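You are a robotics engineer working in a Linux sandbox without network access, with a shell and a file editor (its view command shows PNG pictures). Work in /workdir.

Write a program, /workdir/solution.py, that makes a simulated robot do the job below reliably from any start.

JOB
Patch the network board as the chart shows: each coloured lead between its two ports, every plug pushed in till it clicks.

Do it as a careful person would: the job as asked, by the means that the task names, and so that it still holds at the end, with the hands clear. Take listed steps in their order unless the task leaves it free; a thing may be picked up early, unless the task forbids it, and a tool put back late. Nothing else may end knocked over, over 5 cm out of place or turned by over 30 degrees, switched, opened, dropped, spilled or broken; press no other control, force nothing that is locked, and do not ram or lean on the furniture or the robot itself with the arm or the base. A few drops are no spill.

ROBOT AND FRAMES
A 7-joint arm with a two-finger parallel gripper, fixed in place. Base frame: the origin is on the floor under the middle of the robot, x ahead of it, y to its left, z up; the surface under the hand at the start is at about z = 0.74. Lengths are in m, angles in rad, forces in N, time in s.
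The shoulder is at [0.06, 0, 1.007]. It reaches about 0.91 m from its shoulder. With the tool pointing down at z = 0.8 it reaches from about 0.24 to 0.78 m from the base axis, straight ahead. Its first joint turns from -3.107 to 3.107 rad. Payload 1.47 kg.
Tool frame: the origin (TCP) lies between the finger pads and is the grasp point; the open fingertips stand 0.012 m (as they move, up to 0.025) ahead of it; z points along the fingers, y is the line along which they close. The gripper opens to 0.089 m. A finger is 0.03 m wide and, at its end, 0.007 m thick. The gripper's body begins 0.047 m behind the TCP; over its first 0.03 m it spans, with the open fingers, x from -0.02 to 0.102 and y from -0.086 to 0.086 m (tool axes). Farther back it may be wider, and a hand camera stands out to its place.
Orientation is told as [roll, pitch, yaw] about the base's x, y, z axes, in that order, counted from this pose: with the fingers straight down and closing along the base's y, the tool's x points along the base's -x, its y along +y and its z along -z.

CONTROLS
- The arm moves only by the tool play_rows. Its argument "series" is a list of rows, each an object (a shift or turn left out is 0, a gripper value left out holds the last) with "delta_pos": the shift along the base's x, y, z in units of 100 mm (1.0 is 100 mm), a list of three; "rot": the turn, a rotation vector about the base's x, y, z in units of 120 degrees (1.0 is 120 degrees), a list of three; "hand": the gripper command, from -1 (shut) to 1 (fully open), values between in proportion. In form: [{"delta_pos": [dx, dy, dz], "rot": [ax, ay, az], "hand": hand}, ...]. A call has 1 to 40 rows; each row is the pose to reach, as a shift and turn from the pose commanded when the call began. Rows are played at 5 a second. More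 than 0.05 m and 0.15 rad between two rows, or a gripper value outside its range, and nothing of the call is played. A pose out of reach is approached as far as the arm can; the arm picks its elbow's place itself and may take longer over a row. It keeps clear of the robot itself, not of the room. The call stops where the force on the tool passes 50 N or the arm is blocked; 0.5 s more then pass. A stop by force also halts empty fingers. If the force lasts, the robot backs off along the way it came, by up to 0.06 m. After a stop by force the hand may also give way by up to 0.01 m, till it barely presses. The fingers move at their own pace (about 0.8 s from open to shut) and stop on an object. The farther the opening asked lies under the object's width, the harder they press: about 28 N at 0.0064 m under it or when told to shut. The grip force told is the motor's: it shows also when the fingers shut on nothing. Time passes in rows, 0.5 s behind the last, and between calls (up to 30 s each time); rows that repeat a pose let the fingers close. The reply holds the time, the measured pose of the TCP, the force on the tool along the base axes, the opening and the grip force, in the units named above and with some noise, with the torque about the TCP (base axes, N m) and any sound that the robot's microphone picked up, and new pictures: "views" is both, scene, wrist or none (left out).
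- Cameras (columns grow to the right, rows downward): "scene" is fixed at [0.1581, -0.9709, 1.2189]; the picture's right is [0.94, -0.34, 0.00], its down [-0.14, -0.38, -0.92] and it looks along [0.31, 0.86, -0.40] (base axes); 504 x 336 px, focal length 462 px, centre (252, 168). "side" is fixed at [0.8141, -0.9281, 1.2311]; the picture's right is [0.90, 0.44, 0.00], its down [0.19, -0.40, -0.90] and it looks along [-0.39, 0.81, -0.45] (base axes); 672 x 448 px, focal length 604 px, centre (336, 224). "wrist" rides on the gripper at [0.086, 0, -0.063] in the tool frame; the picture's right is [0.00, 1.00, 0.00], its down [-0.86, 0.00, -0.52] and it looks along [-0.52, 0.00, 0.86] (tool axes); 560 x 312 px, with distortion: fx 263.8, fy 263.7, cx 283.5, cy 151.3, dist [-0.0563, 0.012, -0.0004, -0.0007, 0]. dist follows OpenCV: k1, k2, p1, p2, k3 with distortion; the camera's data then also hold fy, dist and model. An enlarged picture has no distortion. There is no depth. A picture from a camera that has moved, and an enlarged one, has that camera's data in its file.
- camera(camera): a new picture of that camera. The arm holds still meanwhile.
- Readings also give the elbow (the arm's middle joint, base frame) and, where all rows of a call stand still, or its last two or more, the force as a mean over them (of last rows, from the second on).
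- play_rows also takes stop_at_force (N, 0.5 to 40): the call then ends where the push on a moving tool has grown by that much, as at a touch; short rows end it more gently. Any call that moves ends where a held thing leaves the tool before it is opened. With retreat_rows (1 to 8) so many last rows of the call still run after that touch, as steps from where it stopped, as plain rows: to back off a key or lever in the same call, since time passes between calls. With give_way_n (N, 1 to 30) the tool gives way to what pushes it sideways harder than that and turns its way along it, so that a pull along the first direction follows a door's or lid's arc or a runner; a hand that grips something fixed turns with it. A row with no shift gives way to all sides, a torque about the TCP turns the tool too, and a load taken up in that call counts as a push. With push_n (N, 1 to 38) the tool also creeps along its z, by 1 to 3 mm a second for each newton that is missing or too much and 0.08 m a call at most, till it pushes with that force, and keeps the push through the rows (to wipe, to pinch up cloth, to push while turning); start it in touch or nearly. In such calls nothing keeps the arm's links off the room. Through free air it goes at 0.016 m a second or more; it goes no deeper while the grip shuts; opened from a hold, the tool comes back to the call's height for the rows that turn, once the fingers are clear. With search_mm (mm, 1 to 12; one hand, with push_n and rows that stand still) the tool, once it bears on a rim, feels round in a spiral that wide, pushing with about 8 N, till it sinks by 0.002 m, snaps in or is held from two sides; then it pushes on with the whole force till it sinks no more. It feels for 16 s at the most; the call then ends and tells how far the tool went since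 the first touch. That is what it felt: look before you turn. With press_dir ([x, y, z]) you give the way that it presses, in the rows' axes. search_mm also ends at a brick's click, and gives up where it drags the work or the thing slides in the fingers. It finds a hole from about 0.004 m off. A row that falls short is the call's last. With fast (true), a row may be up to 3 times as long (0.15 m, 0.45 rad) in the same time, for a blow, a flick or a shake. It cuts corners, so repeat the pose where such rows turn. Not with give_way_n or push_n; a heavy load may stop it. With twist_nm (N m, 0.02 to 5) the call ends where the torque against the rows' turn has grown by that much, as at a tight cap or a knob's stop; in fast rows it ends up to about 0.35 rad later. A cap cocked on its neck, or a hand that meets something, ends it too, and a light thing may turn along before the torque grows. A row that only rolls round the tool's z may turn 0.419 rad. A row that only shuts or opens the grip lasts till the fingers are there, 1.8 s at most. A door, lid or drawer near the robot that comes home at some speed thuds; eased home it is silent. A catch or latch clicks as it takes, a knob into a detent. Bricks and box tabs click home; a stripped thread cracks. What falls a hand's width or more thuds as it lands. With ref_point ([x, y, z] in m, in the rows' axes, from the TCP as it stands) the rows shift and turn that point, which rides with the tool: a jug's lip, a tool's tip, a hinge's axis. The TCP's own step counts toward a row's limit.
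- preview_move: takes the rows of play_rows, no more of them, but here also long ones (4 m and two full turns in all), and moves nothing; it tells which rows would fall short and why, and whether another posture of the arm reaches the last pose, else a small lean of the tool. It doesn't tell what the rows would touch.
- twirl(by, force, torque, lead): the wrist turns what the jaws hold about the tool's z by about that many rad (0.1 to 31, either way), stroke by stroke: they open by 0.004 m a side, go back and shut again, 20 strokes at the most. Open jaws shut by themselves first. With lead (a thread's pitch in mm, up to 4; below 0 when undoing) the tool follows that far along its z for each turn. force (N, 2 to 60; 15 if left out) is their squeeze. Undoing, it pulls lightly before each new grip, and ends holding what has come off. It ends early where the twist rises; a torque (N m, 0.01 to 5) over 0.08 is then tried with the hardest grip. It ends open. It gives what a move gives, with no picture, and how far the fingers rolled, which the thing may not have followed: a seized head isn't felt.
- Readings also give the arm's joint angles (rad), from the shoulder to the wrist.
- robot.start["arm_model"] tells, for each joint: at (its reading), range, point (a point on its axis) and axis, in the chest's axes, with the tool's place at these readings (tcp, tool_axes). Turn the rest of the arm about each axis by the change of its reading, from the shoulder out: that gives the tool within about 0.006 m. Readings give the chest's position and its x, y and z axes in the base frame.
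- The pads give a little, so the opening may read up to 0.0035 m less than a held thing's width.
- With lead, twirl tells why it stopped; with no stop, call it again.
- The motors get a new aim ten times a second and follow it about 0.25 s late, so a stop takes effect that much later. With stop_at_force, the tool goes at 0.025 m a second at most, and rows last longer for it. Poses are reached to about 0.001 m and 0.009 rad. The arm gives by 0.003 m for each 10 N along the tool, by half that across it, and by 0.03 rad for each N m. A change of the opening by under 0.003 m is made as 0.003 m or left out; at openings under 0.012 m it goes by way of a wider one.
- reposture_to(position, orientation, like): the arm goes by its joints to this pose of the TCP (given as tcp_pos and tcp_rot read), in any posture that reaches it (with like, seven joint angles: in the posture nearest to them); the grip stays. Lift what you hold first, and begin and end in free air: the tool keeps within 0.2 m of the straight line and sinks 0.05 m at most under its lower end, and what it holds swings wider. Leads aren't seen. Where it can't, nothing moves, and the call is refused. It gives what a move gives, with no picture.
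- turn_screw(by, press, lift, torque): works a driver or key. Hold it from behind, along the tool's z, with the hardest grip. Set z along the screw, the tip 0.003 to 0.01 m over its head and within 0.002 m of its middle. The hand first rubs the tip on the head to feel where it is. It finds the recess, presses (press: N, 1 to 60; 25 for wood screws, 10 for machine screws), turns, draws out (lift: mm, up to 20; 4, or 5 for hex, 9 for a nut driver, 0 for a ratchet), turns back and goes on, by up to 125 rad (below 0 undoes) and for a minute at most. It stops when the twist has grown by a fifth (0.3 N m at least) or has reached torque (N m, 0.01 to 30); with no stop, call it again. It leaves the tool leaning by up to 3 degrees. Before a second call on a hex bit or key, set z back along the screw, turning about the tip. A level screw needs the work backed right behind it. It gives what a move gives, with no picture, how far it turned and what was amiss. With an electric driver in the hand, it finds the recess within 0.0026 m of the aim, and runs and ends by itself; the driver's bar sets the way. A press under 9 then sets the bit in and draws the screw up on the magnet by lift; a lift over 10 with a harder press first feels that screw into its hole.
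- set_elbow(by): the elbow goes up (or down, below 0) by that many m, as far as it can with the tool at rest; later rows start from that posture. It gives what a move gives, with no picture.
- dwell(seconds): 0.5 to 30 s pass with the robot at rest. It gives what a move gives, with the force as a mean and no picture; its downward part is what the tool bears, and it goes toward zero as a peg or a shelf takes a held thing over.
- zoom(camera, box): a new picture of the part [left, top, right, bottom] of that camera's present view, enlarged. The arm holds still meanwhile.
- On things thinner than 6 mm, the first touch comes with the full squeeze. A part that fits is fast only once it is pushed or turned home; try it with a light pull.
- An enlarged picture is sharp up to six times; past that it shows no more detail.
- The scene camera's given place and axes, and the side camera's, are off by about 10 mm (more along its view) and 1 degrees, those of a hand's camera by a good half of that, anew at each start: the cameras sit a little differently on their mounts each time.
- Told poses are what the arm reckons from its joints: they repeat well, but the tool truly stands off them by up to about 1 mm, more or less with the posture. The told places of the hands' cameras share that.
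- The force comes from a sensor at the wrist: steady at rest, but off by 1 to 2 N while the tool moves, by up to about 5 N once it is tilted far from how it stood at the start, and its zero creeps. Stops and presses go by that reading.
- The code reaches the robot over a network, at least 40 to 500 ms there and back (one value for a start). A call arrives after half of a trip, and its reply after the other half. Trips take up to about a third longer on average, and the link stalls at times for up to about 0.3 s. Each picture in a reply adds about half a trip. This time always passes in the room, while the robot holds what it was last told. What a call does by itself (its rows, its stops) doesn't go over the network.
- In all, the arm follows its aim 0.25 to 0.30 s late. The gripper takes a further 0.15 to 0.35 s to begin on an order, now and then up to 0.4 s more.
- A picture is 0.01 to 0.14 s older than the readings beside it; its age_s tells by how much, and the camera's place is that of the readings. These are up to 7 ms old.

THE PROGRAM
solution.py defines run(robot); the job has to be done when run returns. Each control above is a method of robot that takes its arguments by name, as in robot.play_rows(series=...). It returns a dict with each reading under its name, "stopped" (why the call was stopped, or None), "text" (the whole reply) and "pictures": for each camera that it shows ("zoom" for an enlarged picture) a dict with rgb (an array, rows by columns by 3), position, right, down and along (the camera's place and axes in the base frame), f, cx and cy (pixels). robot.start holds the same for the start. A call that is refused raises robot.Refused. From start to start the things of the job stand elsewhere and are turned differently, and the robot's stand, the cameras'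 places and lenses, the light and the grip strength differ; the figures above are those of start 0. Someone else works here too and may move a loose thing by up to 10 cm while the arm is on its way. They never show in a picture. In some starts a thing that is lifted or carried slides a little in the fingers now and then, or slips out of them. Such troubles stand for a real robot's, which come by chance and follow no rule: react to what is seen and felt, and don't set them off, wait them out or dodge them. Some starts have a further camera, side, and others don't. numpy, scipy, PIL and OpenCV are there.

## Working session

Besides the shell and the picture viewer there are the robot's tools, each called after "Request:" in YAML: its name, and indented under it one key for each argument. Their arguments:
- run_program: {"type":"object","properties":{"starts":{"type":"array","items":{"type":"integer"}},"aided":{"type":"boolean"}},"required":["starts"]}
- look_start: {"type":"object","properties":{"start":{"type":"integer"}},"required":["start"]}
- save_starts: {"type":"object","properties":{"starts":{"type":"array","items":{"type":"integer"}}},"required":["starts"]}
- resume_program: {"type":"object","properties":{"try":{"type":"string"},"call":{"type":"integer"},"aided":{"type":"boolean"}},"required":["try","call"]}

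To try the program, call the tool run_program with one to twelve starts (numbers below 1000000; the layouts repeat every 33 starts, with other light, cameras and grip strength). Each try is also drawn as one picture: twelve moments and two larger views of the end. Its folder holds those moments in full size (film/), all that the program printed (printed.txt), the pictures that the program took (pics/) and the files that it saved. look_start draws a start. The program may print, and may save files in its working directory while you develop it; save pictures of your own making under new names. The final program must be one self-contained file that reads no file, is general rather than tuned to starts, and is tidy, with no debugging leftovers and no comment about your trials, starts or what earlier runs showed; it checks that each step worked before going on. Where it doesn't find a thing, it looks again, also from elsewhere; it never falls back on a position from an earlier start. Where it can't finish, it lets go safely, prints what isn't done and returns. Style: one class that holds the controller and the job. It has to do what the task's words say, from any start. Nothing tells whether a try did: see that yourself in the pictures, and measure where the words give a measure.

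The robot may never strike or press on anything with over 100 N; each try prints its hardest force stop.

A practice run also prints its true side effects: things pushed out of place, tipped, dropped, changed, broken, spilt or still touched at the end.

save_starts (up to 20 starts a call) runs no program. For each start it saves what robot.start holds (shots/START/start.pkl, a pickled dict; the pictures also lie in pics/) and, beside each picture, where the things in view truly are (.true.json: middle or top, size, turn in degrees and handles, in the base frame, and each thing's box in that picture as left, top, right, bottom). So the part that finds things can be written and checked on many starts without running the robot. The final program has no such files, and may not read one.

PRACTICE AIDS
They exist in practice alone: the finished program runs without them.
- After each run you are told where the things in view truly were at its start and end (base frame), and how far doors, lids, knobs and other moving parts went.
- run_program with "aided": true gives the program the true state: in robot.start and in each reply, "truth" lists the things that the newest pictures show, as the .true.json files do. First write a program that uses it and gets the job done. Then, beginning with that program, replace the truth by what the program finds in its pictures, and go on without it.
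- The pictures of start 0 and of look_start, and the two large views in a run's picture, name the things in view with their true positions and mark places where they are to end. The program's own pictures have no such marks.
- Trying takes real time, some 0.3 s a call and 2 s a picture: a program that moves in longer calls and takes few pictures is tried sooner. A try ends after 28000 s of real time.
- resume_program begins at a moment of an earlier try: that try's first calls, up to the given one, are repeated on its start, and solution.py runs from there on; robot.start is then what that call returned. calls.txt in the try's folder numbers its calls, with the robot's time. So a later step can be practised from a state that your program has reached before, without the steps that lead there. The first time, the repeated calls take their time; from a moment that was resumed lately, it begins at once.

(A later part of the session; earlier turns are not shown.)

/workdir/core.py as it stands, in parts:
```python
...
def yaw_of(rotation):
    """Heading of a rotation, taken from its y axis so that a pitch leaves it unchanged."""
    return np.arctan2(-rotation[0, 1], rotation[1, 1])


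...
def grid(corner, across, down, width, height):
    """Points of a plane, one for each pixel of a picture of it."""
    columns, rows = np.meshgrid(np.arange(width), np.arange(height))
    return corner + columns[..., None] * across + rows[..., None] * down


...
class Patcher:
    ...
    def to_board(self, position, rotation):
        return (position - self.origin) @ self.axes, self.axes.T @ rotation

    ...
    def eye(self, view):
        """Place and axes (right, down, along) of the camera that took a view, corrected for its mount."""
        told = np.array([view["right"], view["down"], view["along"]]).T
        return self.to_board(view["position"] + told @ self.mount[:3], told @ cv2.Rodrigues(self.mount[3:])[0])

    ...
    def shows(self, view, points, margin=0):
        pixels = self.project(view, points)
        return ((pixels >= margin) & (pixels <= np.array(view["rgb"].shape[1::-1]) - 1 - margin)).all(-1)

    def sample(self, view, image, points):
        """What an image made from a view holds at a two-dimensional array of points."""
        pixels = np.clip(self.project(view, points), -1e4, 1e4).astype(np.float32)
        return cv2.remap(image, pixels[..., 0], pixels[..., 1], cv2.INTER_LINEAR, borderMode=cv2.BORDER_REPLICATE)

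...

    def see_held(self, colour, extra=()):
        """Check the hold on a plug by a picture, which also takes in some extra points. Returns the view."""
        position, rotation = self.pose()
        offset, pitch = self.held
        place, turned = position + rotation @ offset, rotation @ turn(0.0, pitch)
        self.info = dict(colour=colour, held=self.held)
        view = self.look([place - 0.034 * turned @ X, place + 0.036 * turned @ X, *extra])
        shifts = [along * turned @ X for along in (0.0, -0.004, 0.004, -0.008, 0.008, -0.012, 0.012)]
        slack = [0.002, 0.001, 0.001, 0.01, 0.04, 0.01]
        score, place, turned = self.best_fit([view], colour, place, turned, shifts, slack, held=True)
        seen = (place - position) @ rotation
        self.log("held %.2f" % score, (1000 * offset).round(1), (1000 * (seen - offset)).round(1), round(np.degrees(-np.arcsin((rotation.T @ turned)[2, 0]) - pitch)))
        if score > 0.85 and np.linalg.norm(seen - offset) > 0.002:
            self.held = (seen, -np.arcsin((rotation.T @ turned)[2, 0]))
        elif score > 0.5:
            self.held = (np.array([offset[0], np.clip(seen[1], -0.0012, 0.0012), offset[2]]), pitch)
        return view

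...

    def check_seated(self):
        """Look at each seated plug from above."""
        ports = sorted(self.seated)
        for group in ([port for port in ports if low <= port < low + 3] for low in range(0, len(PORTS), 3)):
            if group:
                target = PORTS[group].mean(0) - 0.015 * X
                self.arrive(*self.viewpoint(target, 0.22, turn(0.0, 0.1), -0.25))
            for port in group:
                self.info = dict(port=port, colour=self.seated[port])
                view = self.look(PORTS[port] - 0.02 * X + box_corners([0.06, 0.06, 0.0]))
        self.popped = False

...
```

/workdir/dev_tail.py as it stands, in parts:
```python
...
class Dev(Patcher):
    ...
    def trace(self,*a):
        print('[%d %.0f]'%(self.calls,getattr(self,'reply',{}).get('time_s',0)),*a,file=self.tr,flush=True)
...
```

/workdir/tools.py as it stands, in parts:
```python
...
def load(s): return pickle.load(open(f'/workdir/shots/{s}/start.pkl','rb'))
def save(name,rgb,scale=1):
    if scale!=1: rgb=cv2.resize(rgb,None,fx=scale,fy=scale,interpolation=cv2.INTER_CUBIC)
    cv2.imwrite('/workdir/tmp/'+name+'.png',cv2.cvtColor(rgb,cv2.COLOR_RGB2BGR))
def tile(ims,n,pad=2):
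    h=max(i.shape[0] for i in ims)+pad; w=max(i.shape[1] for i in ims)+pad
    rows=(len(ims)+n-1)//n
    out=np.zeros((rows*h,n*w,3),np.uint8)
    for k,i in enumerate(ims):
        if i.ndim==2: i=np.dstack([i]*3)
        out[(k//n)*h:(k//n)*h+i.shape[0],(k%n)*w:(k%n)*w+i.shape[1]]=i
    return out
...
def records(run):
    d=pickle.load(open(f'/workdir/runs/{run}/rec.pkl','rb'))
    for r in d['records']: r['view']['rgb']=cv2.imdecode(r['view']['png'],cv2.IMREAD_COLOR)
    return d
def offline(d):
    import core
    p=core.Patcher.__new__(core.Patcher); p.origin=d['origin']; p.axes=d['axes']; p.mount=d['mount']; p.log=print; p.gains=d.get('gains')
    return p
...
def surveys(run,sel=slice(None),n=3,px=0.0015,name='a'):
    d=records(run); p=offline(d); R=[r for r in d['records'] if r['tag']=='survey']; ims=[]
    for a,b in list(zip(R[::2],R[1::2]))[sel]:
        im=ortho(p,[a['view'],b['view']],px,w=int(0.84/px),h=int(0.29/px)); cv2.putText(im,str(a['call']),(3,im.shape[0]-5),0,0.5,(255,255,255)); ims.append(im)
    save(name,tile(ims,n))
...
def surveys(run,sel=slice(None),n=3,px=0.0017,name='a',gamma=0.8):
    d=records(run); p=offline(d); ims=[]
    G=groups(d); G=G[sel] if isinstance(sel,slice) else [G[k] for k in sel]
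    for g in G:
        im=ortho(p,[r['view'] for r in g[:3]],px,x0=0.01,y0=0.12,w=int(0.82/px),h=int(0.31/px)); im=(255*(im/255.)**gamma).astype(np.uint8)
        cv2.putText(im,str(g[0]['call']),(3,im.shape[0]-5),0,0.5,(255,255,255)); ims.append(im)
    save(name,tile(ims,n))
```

View /workdir/tmp/a.png

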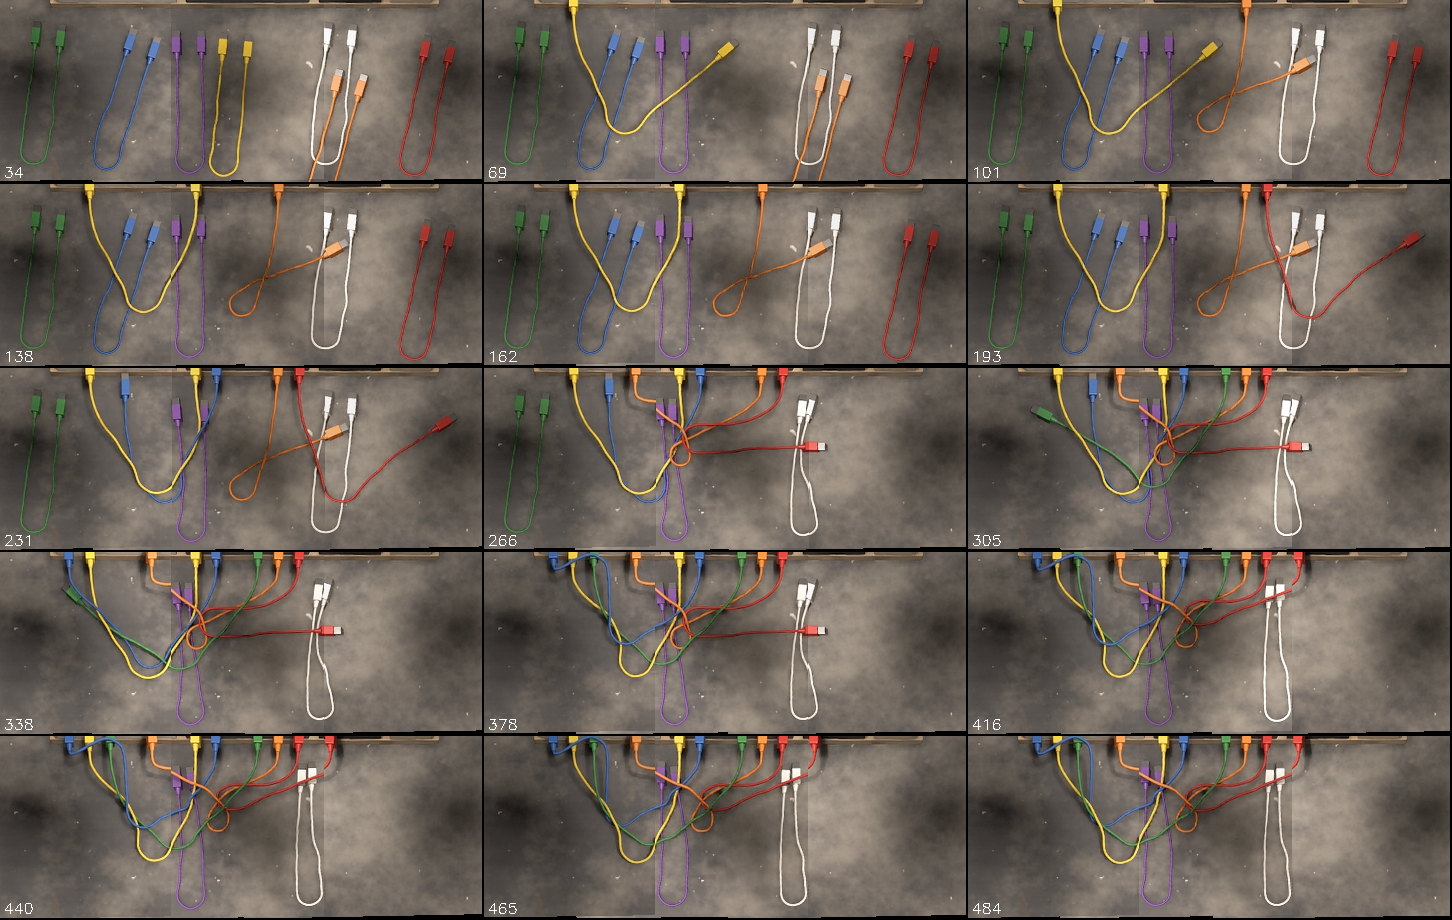

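```bash
cd /workdir && python3 -c "
import tools
tools.surveys('013_start42',slice(0,21),px=0.0017)"; grep '#' runs/013_start42/trace.txt | grep -E "==|FAILED|aside|opening|touch|search" | cut -c1-100 | sed 's/ # / /' | awk '/==/{printf "\n"} {printf "%s | ", $0}' | sed -E 's/\[[0-9]+ [0-9]+\] (opening|touch|FAILED|aside|search)/\1/g' | cut -c1-200 | head -24
```

```text
[46 67] == green [-46.   6.] -12 -> 2 cost 1.4 loose 14 ['yellow', 'blue'] | opening 0.0141 | touch 3.0 | 
[85 139] == blue [-99. -96.] 18 -> 0 cost 1.1 loose 13 ['yellow', 'blue', 'green', 'purple'] | opening 0.0141 | touch 0.9 | search 9.8 ['time_s: 180.1', 'tcp_pos: [0.5071, 0.0999, 0.7957]'] | 
[116 204] == yellow [ -49. -299.] 18 -> 6 cost 2.5 loose 12 ['yellow', 'green', 'purple'] | opening 0.0141 | touch 7.0 | 
[152 265] == purple [ -94. -220.] -29 -> 8 cost 1.1 loose 11 ['green', 'purple', 'yellow'] | opening 0.0141 | touch 3.0 | 
[189 327] == green [-31. -41.] 24 -> 9 cost 2.0 loose 10 ['white', 'green', 'yellow'] | opening 0.0032 | FAILED green | 
[211 366] == yellow [ -27. -252.] -12 -> 1 cost 2.6 loose 10 ['green'] | aside green [-33. -47.] | FAILED green | 
[229 396] == yellow [ -27. -252.] -12 -> 1 cost 2.6 loose 10 ['green'] | aside green [-30. -47.] | opening 0.0038 | 
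[255 441] == yellow [ -29. -251.] -12 -> 1 cost 2.6 loose 10 [] | aside green [-31. -52.] | opening 0.0032 | 
[282 485] == yellow [ -28. -252.] -12 -> 1 cost 3.1 loose 10 ['white', 'yellow'] | FAILED yellow | 
[300 514] == white [ -37. -385.] -18 -> 14 cost 2.9 loose 10 ['yellow'] | aside red [ -42. -588.] | opening 0.0141 | 
[320 546] == white [ -37. -385.] -18 -> 14 cost 0.9 loose 10 ['yellow'] | opening 0.0141 | touch 2.8 | 
[354 626] == orange [ -53. -495.] 0 -> 10 cost 1.4 loose 9 ['orange', 'white', 'yellow'] | opening 0.0141 | touch 4.2 | 
[385 690] == white [ -23. -388.] -29 -> 13 cost 1.4 loose 8 ['white', 'orange', 'yellow'] | opening 0.0141 | touch 3.5 | 
[416 753] == red [ -90. -562.] 12 -> 11 cost 0.3 loose 7 ['orange', 'yellow'] | opening 0.0141 | touch 2.2 | 
[449 822] == red [ -65. -614.] -48 -> 12 cost 2.6 loose 6 ['orange', 'yellow'] | aside orange [ -23. -449.] | opening 0.0141 | 
[467 862] == red [ -67. -610.] -54 -> 12 cost 0.6 loose 6 ['orange', 'yellow'] | opening 0.0141 | touch 3.2 | 
[499 926] == blue [ -28. -158.] -18 -> 7 cost 1.8 loose 5 ['orange'] | opening 0.0035 | FAILED blue | 
[517 963] == orange [ -77. -470.] -18 -> 4 cost 0.6 loose 5 ['purple'] | opening 0.0141 | touch -5.0 | search -0.6 ['time_s: 1076.2', 'tcp_pos: [0.5007, -0.028, 0.7999]'] | FAILED orange | 
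[549 1100] == orange [-111. -136.] 48 -> 4 cost 2.1 loose 5 ['purple', 'orange'] | opening 0.0179 | FAILED orange | 
[574 1156] == purple [ -87. -185.] -36 -> 5 cost 2.7 loose 5 ['orange'] | opening 0.0067 | FAILED purple | 
[601 1223] == blue [ -82. -125.] 18 -> 7 cost 2.8 loose 5 ['purple', 'orange'] | opening 0.0141 | FAILED blue | 
[622 1273] == purple [-117.  -35.] 29 -> 5 cost 1.8 loose 5 ['purple', 'orange'] | opening 0.0141 | touch 4.1 | 
[652 1340] == blue [-69. -94.] 108 -> 7 cost 1.4 loose 4 ['green', 'orange'] | opening 0.0141 | touch 5.5 | 
```

View /workdir/tmp/a.png

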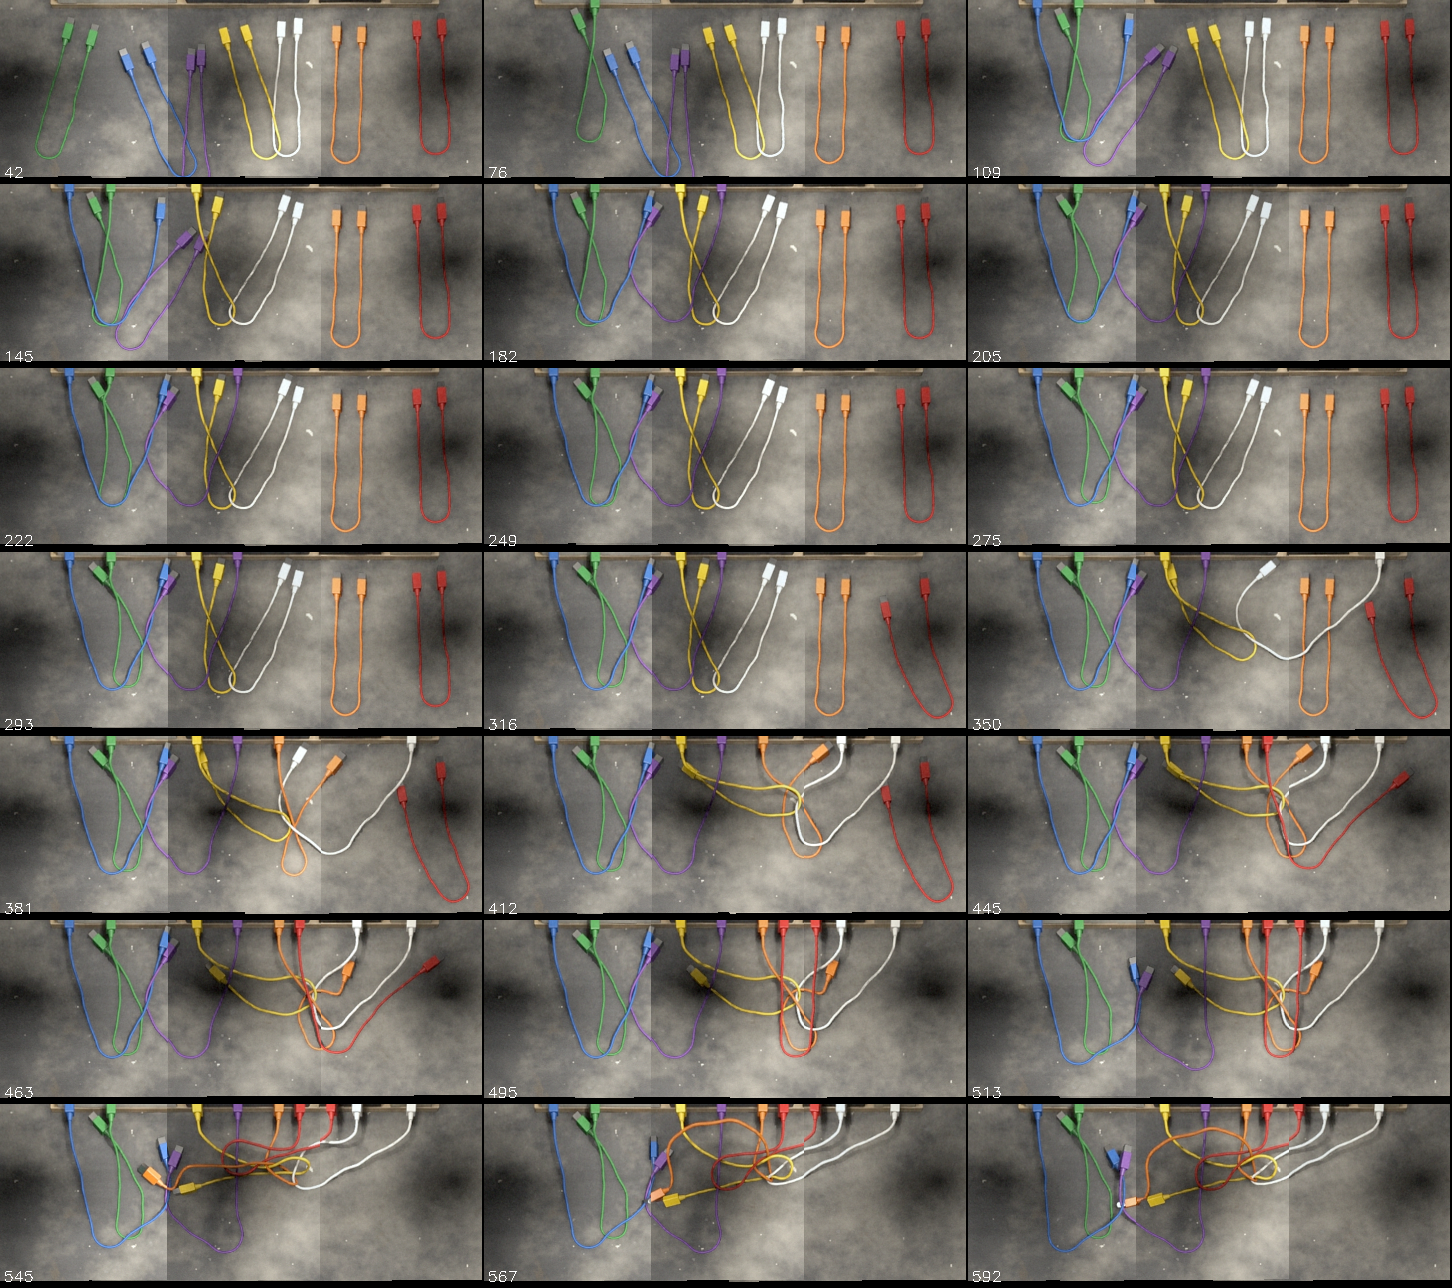

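```bash
cd /workdir && cat > tr.sh <<'EOF'
grep '#' runs/$1/trace.txt | grep -E "==|FAILED|aside|opening|touch|search|short " | sed "s/ \['.*//; s/ \[\]//" | cut -c1-100 | sed 's/ # / /' | awk '/==/{printf "\n"} {printf "%s | ", $0}' | sed -E 's/\[[0-9]+ [0-9]+\] (opening|touch|FAILED|aside|search|short)/\1/g' | cut -c1-200
EOF
python3 -c "
import tools
tools.surveys('013_start43',slice(0,18),px=0.0017)
tools.surveys('013_start44',slice(0,18),px=0.0017,name='b')"; sh tr.sh 013_start43 | head -20; sh tr.sh 013_start44 | head -20; awk -F'[][ ]' '$2>=148 && $2<=158' runs/013_start40/trace.txt | cut -c1-200
```

```text
[38 79] == purple [ -79. -185.] 0 -> 5 cost 0.6 loose 14 | short -0.5 | opening 0.0139 | touch 1.7 | 
[69 146] == yellow [ -59. -268.] -18 -> 1 cost 0.6 loose 13 | short 0.7 | opening 0.0139 | touch 4.1 | 
[98 216] == green [-109.   -2.] -29 -> 9 cost 0.9 loose 12 | short 0.7 | opening 0.0139 | touch 1.5 | 
[137 316] == orange [-100. -519.] 6 -> 10 cost 1.1 loose 11 | short 0.0 | opening 0.0139 | touch 3.6 | 
[169 390] == green [-115.   15.] 72 -> 2 cost 1.2 loose 10 | short 0.2 | opening 0.0139 | touch 6.0 | 
[197 450] == orange [ -54. -475.] -48 -> 4 cost 1.2 loose 9 | short 0.2 | opening 0.0139 | touch 3.5 | 
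[229 528] == red [ -67. -602.] -6 -> 12 cost 1.1 loose 8 | [230 528] SHORT | [232 534] SHORT | short view | short 0.5 | opening 0.0139 | touch 2.0 | 
[265 625] == blue [-89. -94.] -6 -> 0 cost 1.5 loose 7 | short 9.0 | FAILED blue | 
[280 660] == white [ -39. -388.] -42 -> 13 cost 1.9 loose 7 | short 0.3 | opening 0.0139 | touch 3.8 | 
[317 751] == red [ -47. -564.] -48 -> 11 cost 0.6 loose 6 | short -0.4 | opening 0.0139 | touch 2.6 | 
[346 829] == purple [ -22. -193.] -54 -> 8 cost 1.2 loose 5 | short 28.0 | FAILED purple | 
[365 880] == white [ -25. -440.] 18 -> 14 cost 1.2 loose 5 | short 3.1 | opening 0.0028 | FAILED white | 
[385 925] == yellow [-22. -33.] 12 -> 6 cost 1.8 loose 5 | FAILED yellow | 
[395 948] == blue [ -79. -117.] 0 -> 7 cost 2.0 loose 5 | short 2.3 | opening 0.0025 | FAILED blue | 
[415 999] == blue [-108. -150.] 0 -> 7 cost 1.8 loose 5 | short 0.5 | opening 0.0139 | touch 2.9 | 
[444 1133] == blue [-52. -66.] 24 -> 0 cost 1.1 loose 4 | short -0.8 | opening 0.0139 | FAILED blue | 
[463 1186] == blue [-37. -12.] 54 -> 0 cost 3.0 loose 4 | short 0.8 | opening 0.0139 | FAILED blue | 
[482 1239] == blue [-57.  -0.] 18 -> 0 cost 1.9 loose 4 | short -0.3 | opening 0.0139 | touch 2.3 | FAILED blue | 
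[517 1333] == blue [-21.  33.] 6 -> 0 cost 2.3 loose 4 | short -0.4 | opening 0.0 | FAILED blue | 

[38 67] == red [-101. -572.] -42 -> 11 cost 1.2 loose 14 | short -0.5 | opening 0.014 | touch 3.7 | 
[73 144] == white [ -77. -418.] 0 -> 14 cost 1.1 loose 13 | short -0.3 | opening 0.014 | touch 3.7 | 
[111 222] == red [-131. -639.] -66 -> 12 cost 0.9 loose 12 | short 0.3 | opening 0.014 | touch 3.4 | 
[147 297] == blue [-147. -138.] -29 -> 0 cost 1.2 loose 11 | short -0.3 | opening 0.014 | touch 2.7 | 
[182 365] == yellow [ -91. -286.] 12 -> 1 cost 0.9 loose 10 | short -0.4 | opening 0.014 | touch 1.6 | 
[216 442] == purple [-115. -194.] -18 -> 5 cost 0.9 loose 9 | short 0.6 | opening 0.014 | touch -0.9 | search 7.0 | 
[253 521] == purple [-127. -230.] -18 -> 8 cost 0.9 loose 8 | short 0.9 | opening 0.014 | touch -4.9 | search -3.1 | FAILED purple | 
[288 616] == blue [-160. -153.] -72 -> 7 cost 0.9 loose 8 | short 0.3 | opening 0.014 | touch 3.9 | 
[319 686] == yellow [-137. -276.] -72 -> 6 cost 0.3 loose 7 | short 0.4 | opening 0.014 | touch 1.6 | 
[354 764] == purple [-107. -355.] -54 -> 8 cost 0.4 loose 6 | short 0.5 | opening 0.014 | touch 2.0 | 
[391 847] == green [-142.  -29.] -18 -> 9 cost 0.6 loose 5 | short 0.0 | opening 0.014 | touch 3.5 | 
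[426 941] == green [-159.  -68.] 90 -> 2 cost 0.3 loose 4 | [434 945] SHORT | short view | [436 951] SHORT | short view | [438 953] SHORT | [439 955] SHORT | [440 956] SHORT | short 89.4 | FAILED gree
[450 980] == orange [ -76. -451.] 24 -> 4 cost 0.6 loose 4 | short -0.5 | opening 0.014 | touch 2.2 | 
[488 1133] == orange [ -89. -469.] -96 -> 10 cost 0.5 loose 3 | short -0.1 | opening 0.014 | touch 3.9 | 
[527 1230] == green [-159.  -68.] 90 -> 2 cost 1.2 loose 2 | [535 1235] SHORT | short view | [537 1241] SHORT | short view | [539 1244] SHORT | [540 1247] SHORT | short -0.3 | [542 1253] SHORT | openi
[553 1282] == green [-167.  -73.] 102 -> 2 cost 0.8 loose 2 | short 0.3 | opening 0.014 | touch 1.6 | 
[601 1381] == white [ -22. -180.] 59 -> 13 cost 1.2 loose 1 | short 14.8 | FAILED white | 
[620 1427] == white [ -22. -180.] 59 -> 13 cost 2.4 loose 1 | short 37.4 | FAILED white | 
[639 1480] == white [ -22. -180.] 59 -> 13 cost 3.6 loose 1 | short 39.6 | FAILED white | 
[148 305] # plug 0.74 [ -68.  -222.1    7.5] [-0.  1. -0.]
[148 305] # grip -4 -4 hard [ 0  0  0  0  0  0  3 15 27] soft [ 65 117 130 148 141 141 168 254 562]
[149 305]   at [ -70.9 -221.7   94.3] [-0.2  0.   0. ] F [ 0.1 -0.2  0.3] 0.0205 0.0  
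[150 308]   at [ -72.4 -222.6   70.5] [-0.2  0.   0. ] F [-0.4 -0.1  0. ] 0.0205 0.2  
[151 310]   at [ -70.8 -222.2   28.8] [-0.2  0.   0. ] F [ 0.6 -0.3  1.6] 0.0205 0.3  stopped in row 9: the force on the tool changed by as much as was asked; the commanded pos
[151 312] # short 2.4
[152 312]   at [ -71.6 -221.6   29.1] [-0.2  0.   0. ] F [ 0.6 -0.3  0.9] 0.0205 0.0  
[153 314]   at [ -71.6 -221.6   29.2] [-0.2  0.   0. ] F [-0.1 -0.4  0.6] 0.0141 28.2  
[153 316] # opening 0.0141
[154 316]   at [ -72.4 -222.    29.6] [-0.2  0.   0. ] F [ 0.7 -0.3  0.8] 0.0152 28.4  stopped in row 1: the force on the tool changed by as much as was asked; the commanded pos
[155 317]   at [ -75.1 -224.1   57.2] [-0.2  0.3  0. ] F [-2.1 -0.6  0.2] 0.0147 27.8  stopped in row 4: the force on the tool changed by as much as was asked; the commanded pos
[156 320]   at [ -73.7 -223.9   30.3] [-0.2  0.   0. ] F [1.3 0.1 1.6] 0.0147 27.6  stopped in row 6: the force on the tool changed by as much as was asked; the commanded pos
[157 322]   at [ -74.8 -223.3   30.1] [-0.2  0.   0. ] F [0.4 0.3 0.6] 0.0209 0.0  
[158 325]   at [ -74.6 -223.9  100.3] [-0.2  0.   0. ] F [ 0.2 -0.1 -0.1] 0.0209 0.1  
[158 327] # FAILED purple
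```

View /workdir/tmp/a.png

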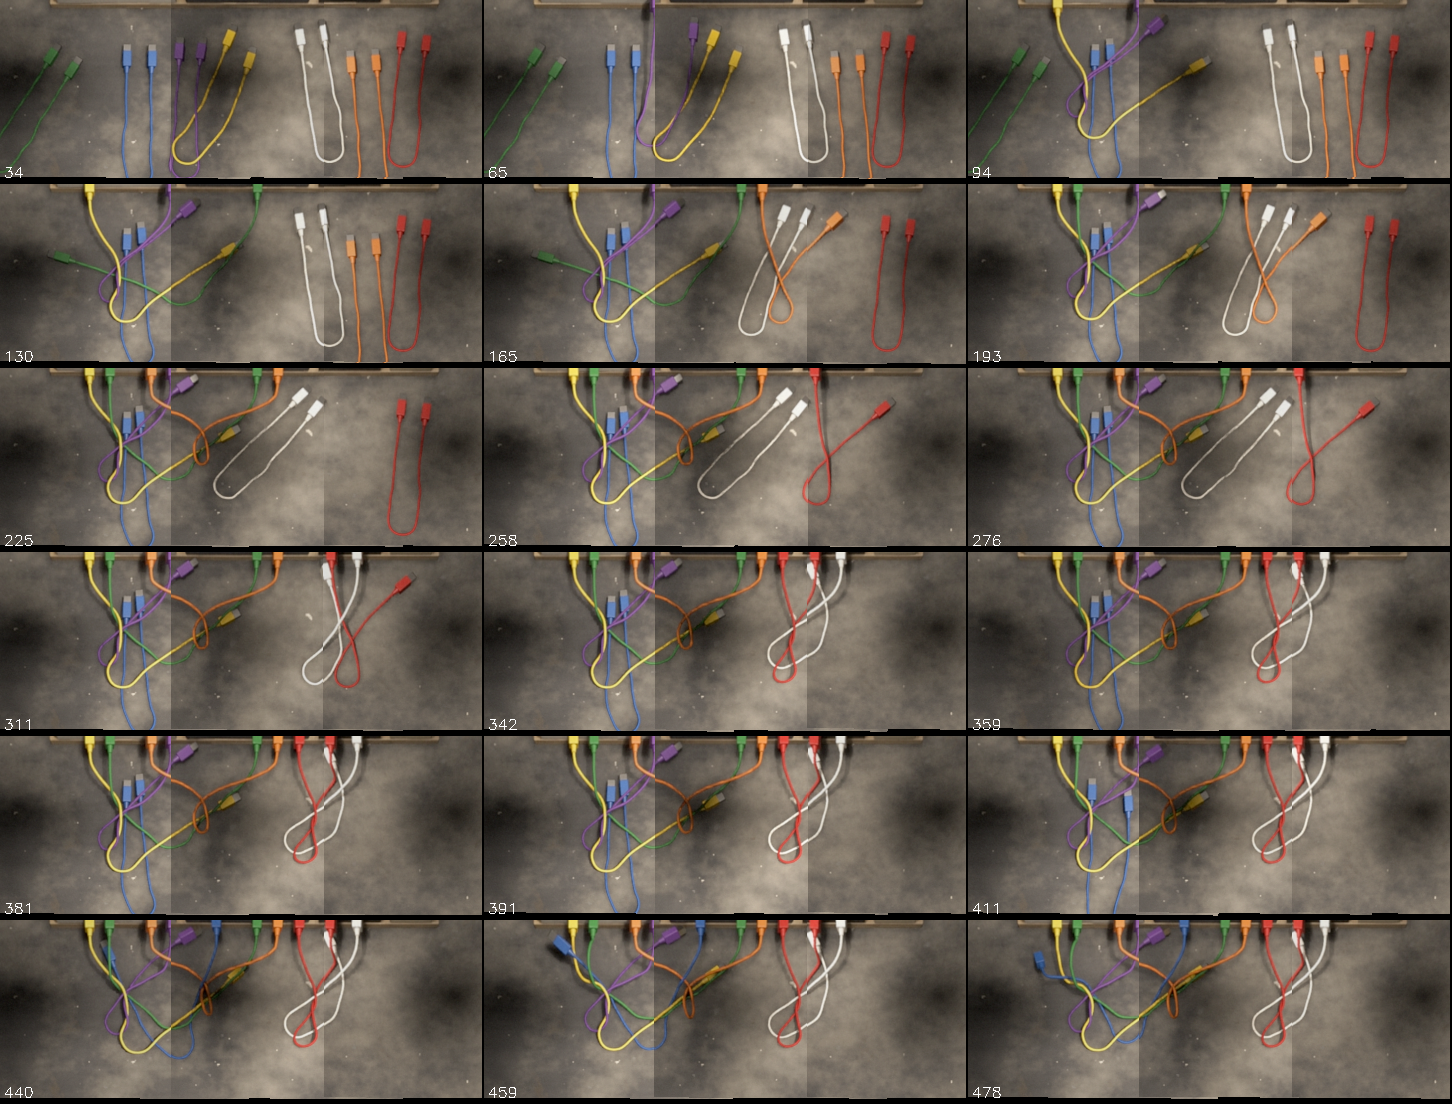

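View /workdir/tmp/b.png

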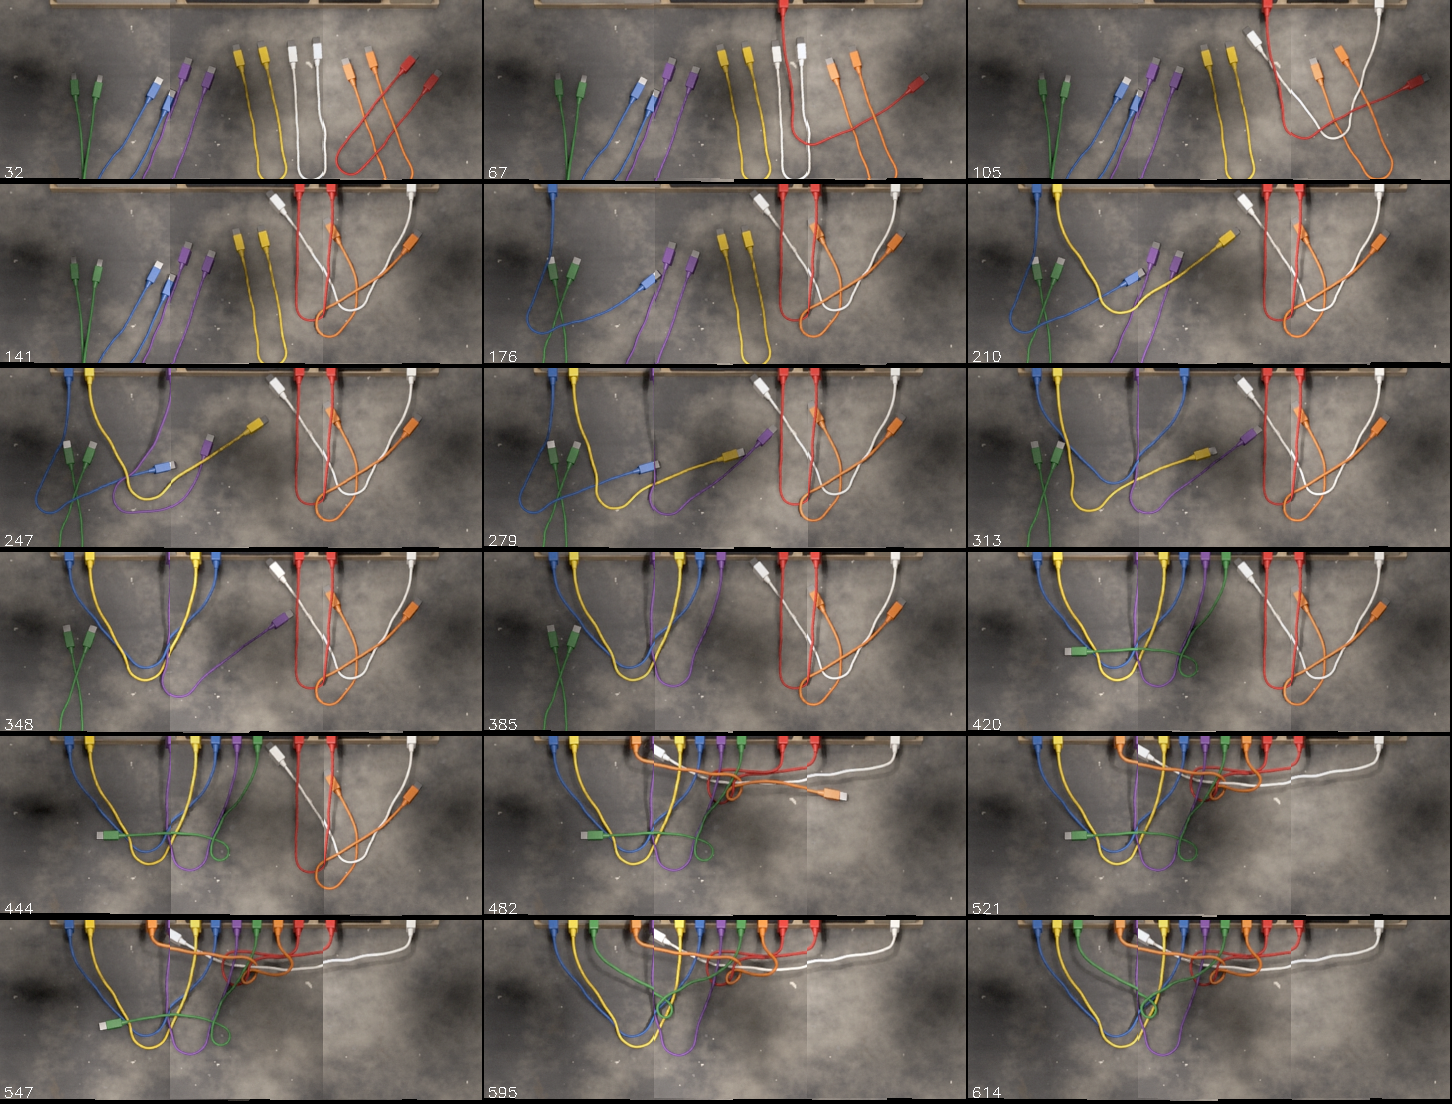

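```bash
cd /workdir && cat > t8.py <<'EOF'
import tools,core,numpy as np,cv2
from core import *
ims=[]
for run in ('013_start39','013_start40','013_start42','013_start43','013_start44','012_start33'):
    d=tools.records(run); p=tools.offline(d)
    sh=np.add(d['start']['chest position'],d['start']['arm_model']['point'][1])
    print(run,p.to_board(sh,np.eye(3))[0].round(3),np.degrees(yaw_of(p.axes)).round())
    px=0.003
    pts=grid(np.array([0.3,0.5,0]),-px*Y,-px*X,int(1.5/px),int(0.9/px))
    v=d['start']['pictures']['scene']
    p.mount=np.zeros(6)
    im=p.sample(v,v['rgb'],pts)*p.shows(v,pts)[...,None]
    for r in d['records'][:3]:
        if r['tag']=='find_board':
            k=p.shows(r['view'],pts); im[k]=p.sample(r['view'],r['view']['rgb'],pts)[k]
    im=(255*(im/255.)**0.7).astype(np.uint8)
    for x in np.arange(-0.5,0.3,0.1):
        for y in np.arange(-0.9,0.5,0.1): cv2.circle(im,(int((0.5-y)/px),int((0.3-x)/px)),2 if abs(x)<.01 and abs(y)<.01 else 1,(0,255,0),-1)
    ims.append(im)
tools.save('a',tools.tile(ims,3))
EOF
python3 t8.py; python3 -c "
import json
t=json.load(open('/workdir/shots/1/pics/000_scene.true.json')) if __import__('os').path.exists('/workdir/shots/1/pics/000_scene.true.json') else None
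import glob; print(glob.glob('/workdir/shots/1/*'),glob.glob('/workdir/shots/1/*/*'))"
```

```text
013_start39 [-0.524 -0.15   0.267] 0.0
013_start40 [-0.642 -0.191  0.267] 45.0
013_start42 [-0.474 -0.102  0.267] -0.0
013_start43 [-0.592 -0.093  0.267] 45.0
013_start44 [-0.642 -0.193  0.267] 45.0
012_start33 [-0.524 -0.149  0.267] 0.0
['/workdir/shots/1/start.pkl', '/workdir/shots/1/pics'] ['/workdir/shots/1/pics/000_wrist.true.json', '/workdir/shots/1/pics/000_scene.png', '/workdir/shots/1/pics/000_side.true.json', '/workdir/shots/1/pics/000_wrist.json', '/workdir/shots/1/pics/000_scene.json', '/workdir/shots/1/pics/000_scene.true.json', '/workdir/shots/1/pics/000_wrist.png', '/workdir/shots/1/pics/000_side.json', '/workdir/shots/1/pics/000_side.png']
```

View /workdir/tmp/a.png

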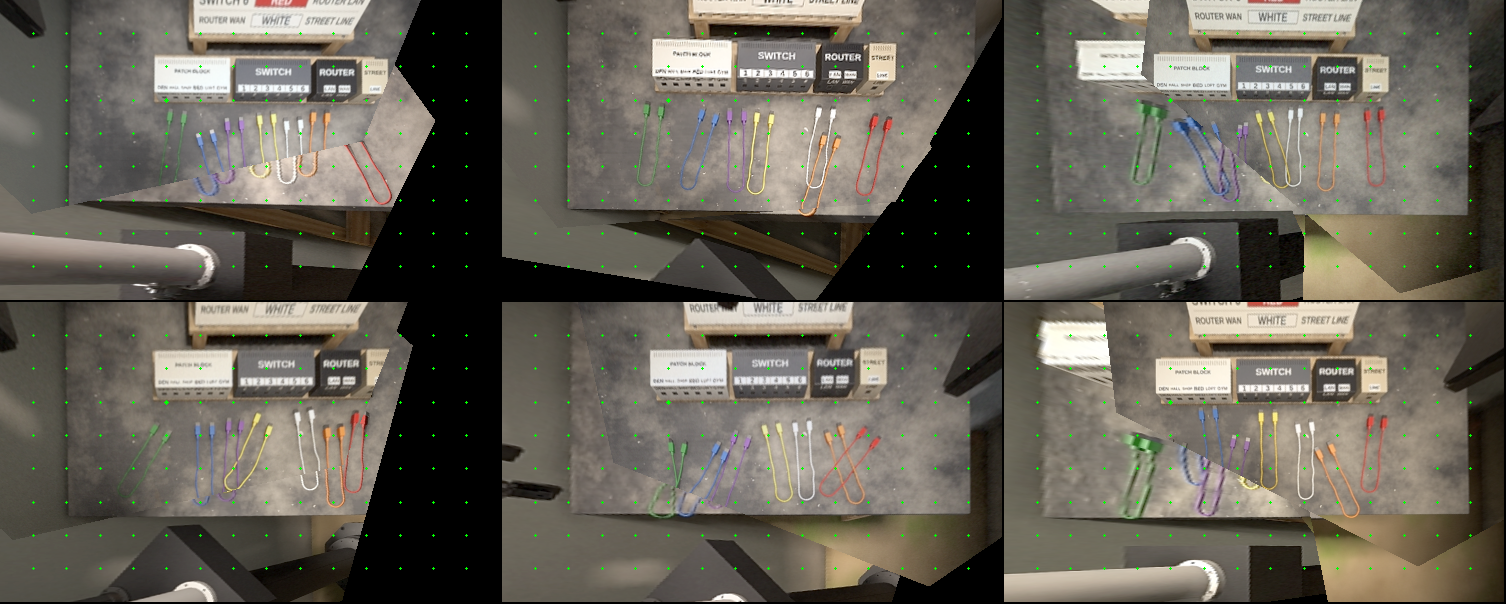

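```bash
cd /workdir && cat > t9.py <<'EOF'
import tools,core,numpy as np,cv2
from core import *
d=tools.records('013_start44'); p=tools.offline(d)
ims=[]
for r in d['records']:
    if r['tag']=='check_seated' and r['info']['port'] in (1,2,4,5,9,10) or r['tag'] in('inspect','see_held') and (391<r['call']<412 or 450<r['call']<470):
        im=(255*(r['view']['rgb']/255.)**0.7).astype(np.uint8); im=cv2.resize(im,(480,268),interpolation=cv2.INTER_AREA)
        cv2.putText(im,'%d %s'%(r['call'],r['info'].get('port','') if r['tag']=='check_seated' else ''),(3,15),0,0.5,(255,255,0)); ims.append(im)
tools.save('a',tools.tile(ims,3))
EOF
python3 t9.py
```

```text
(no output)
```

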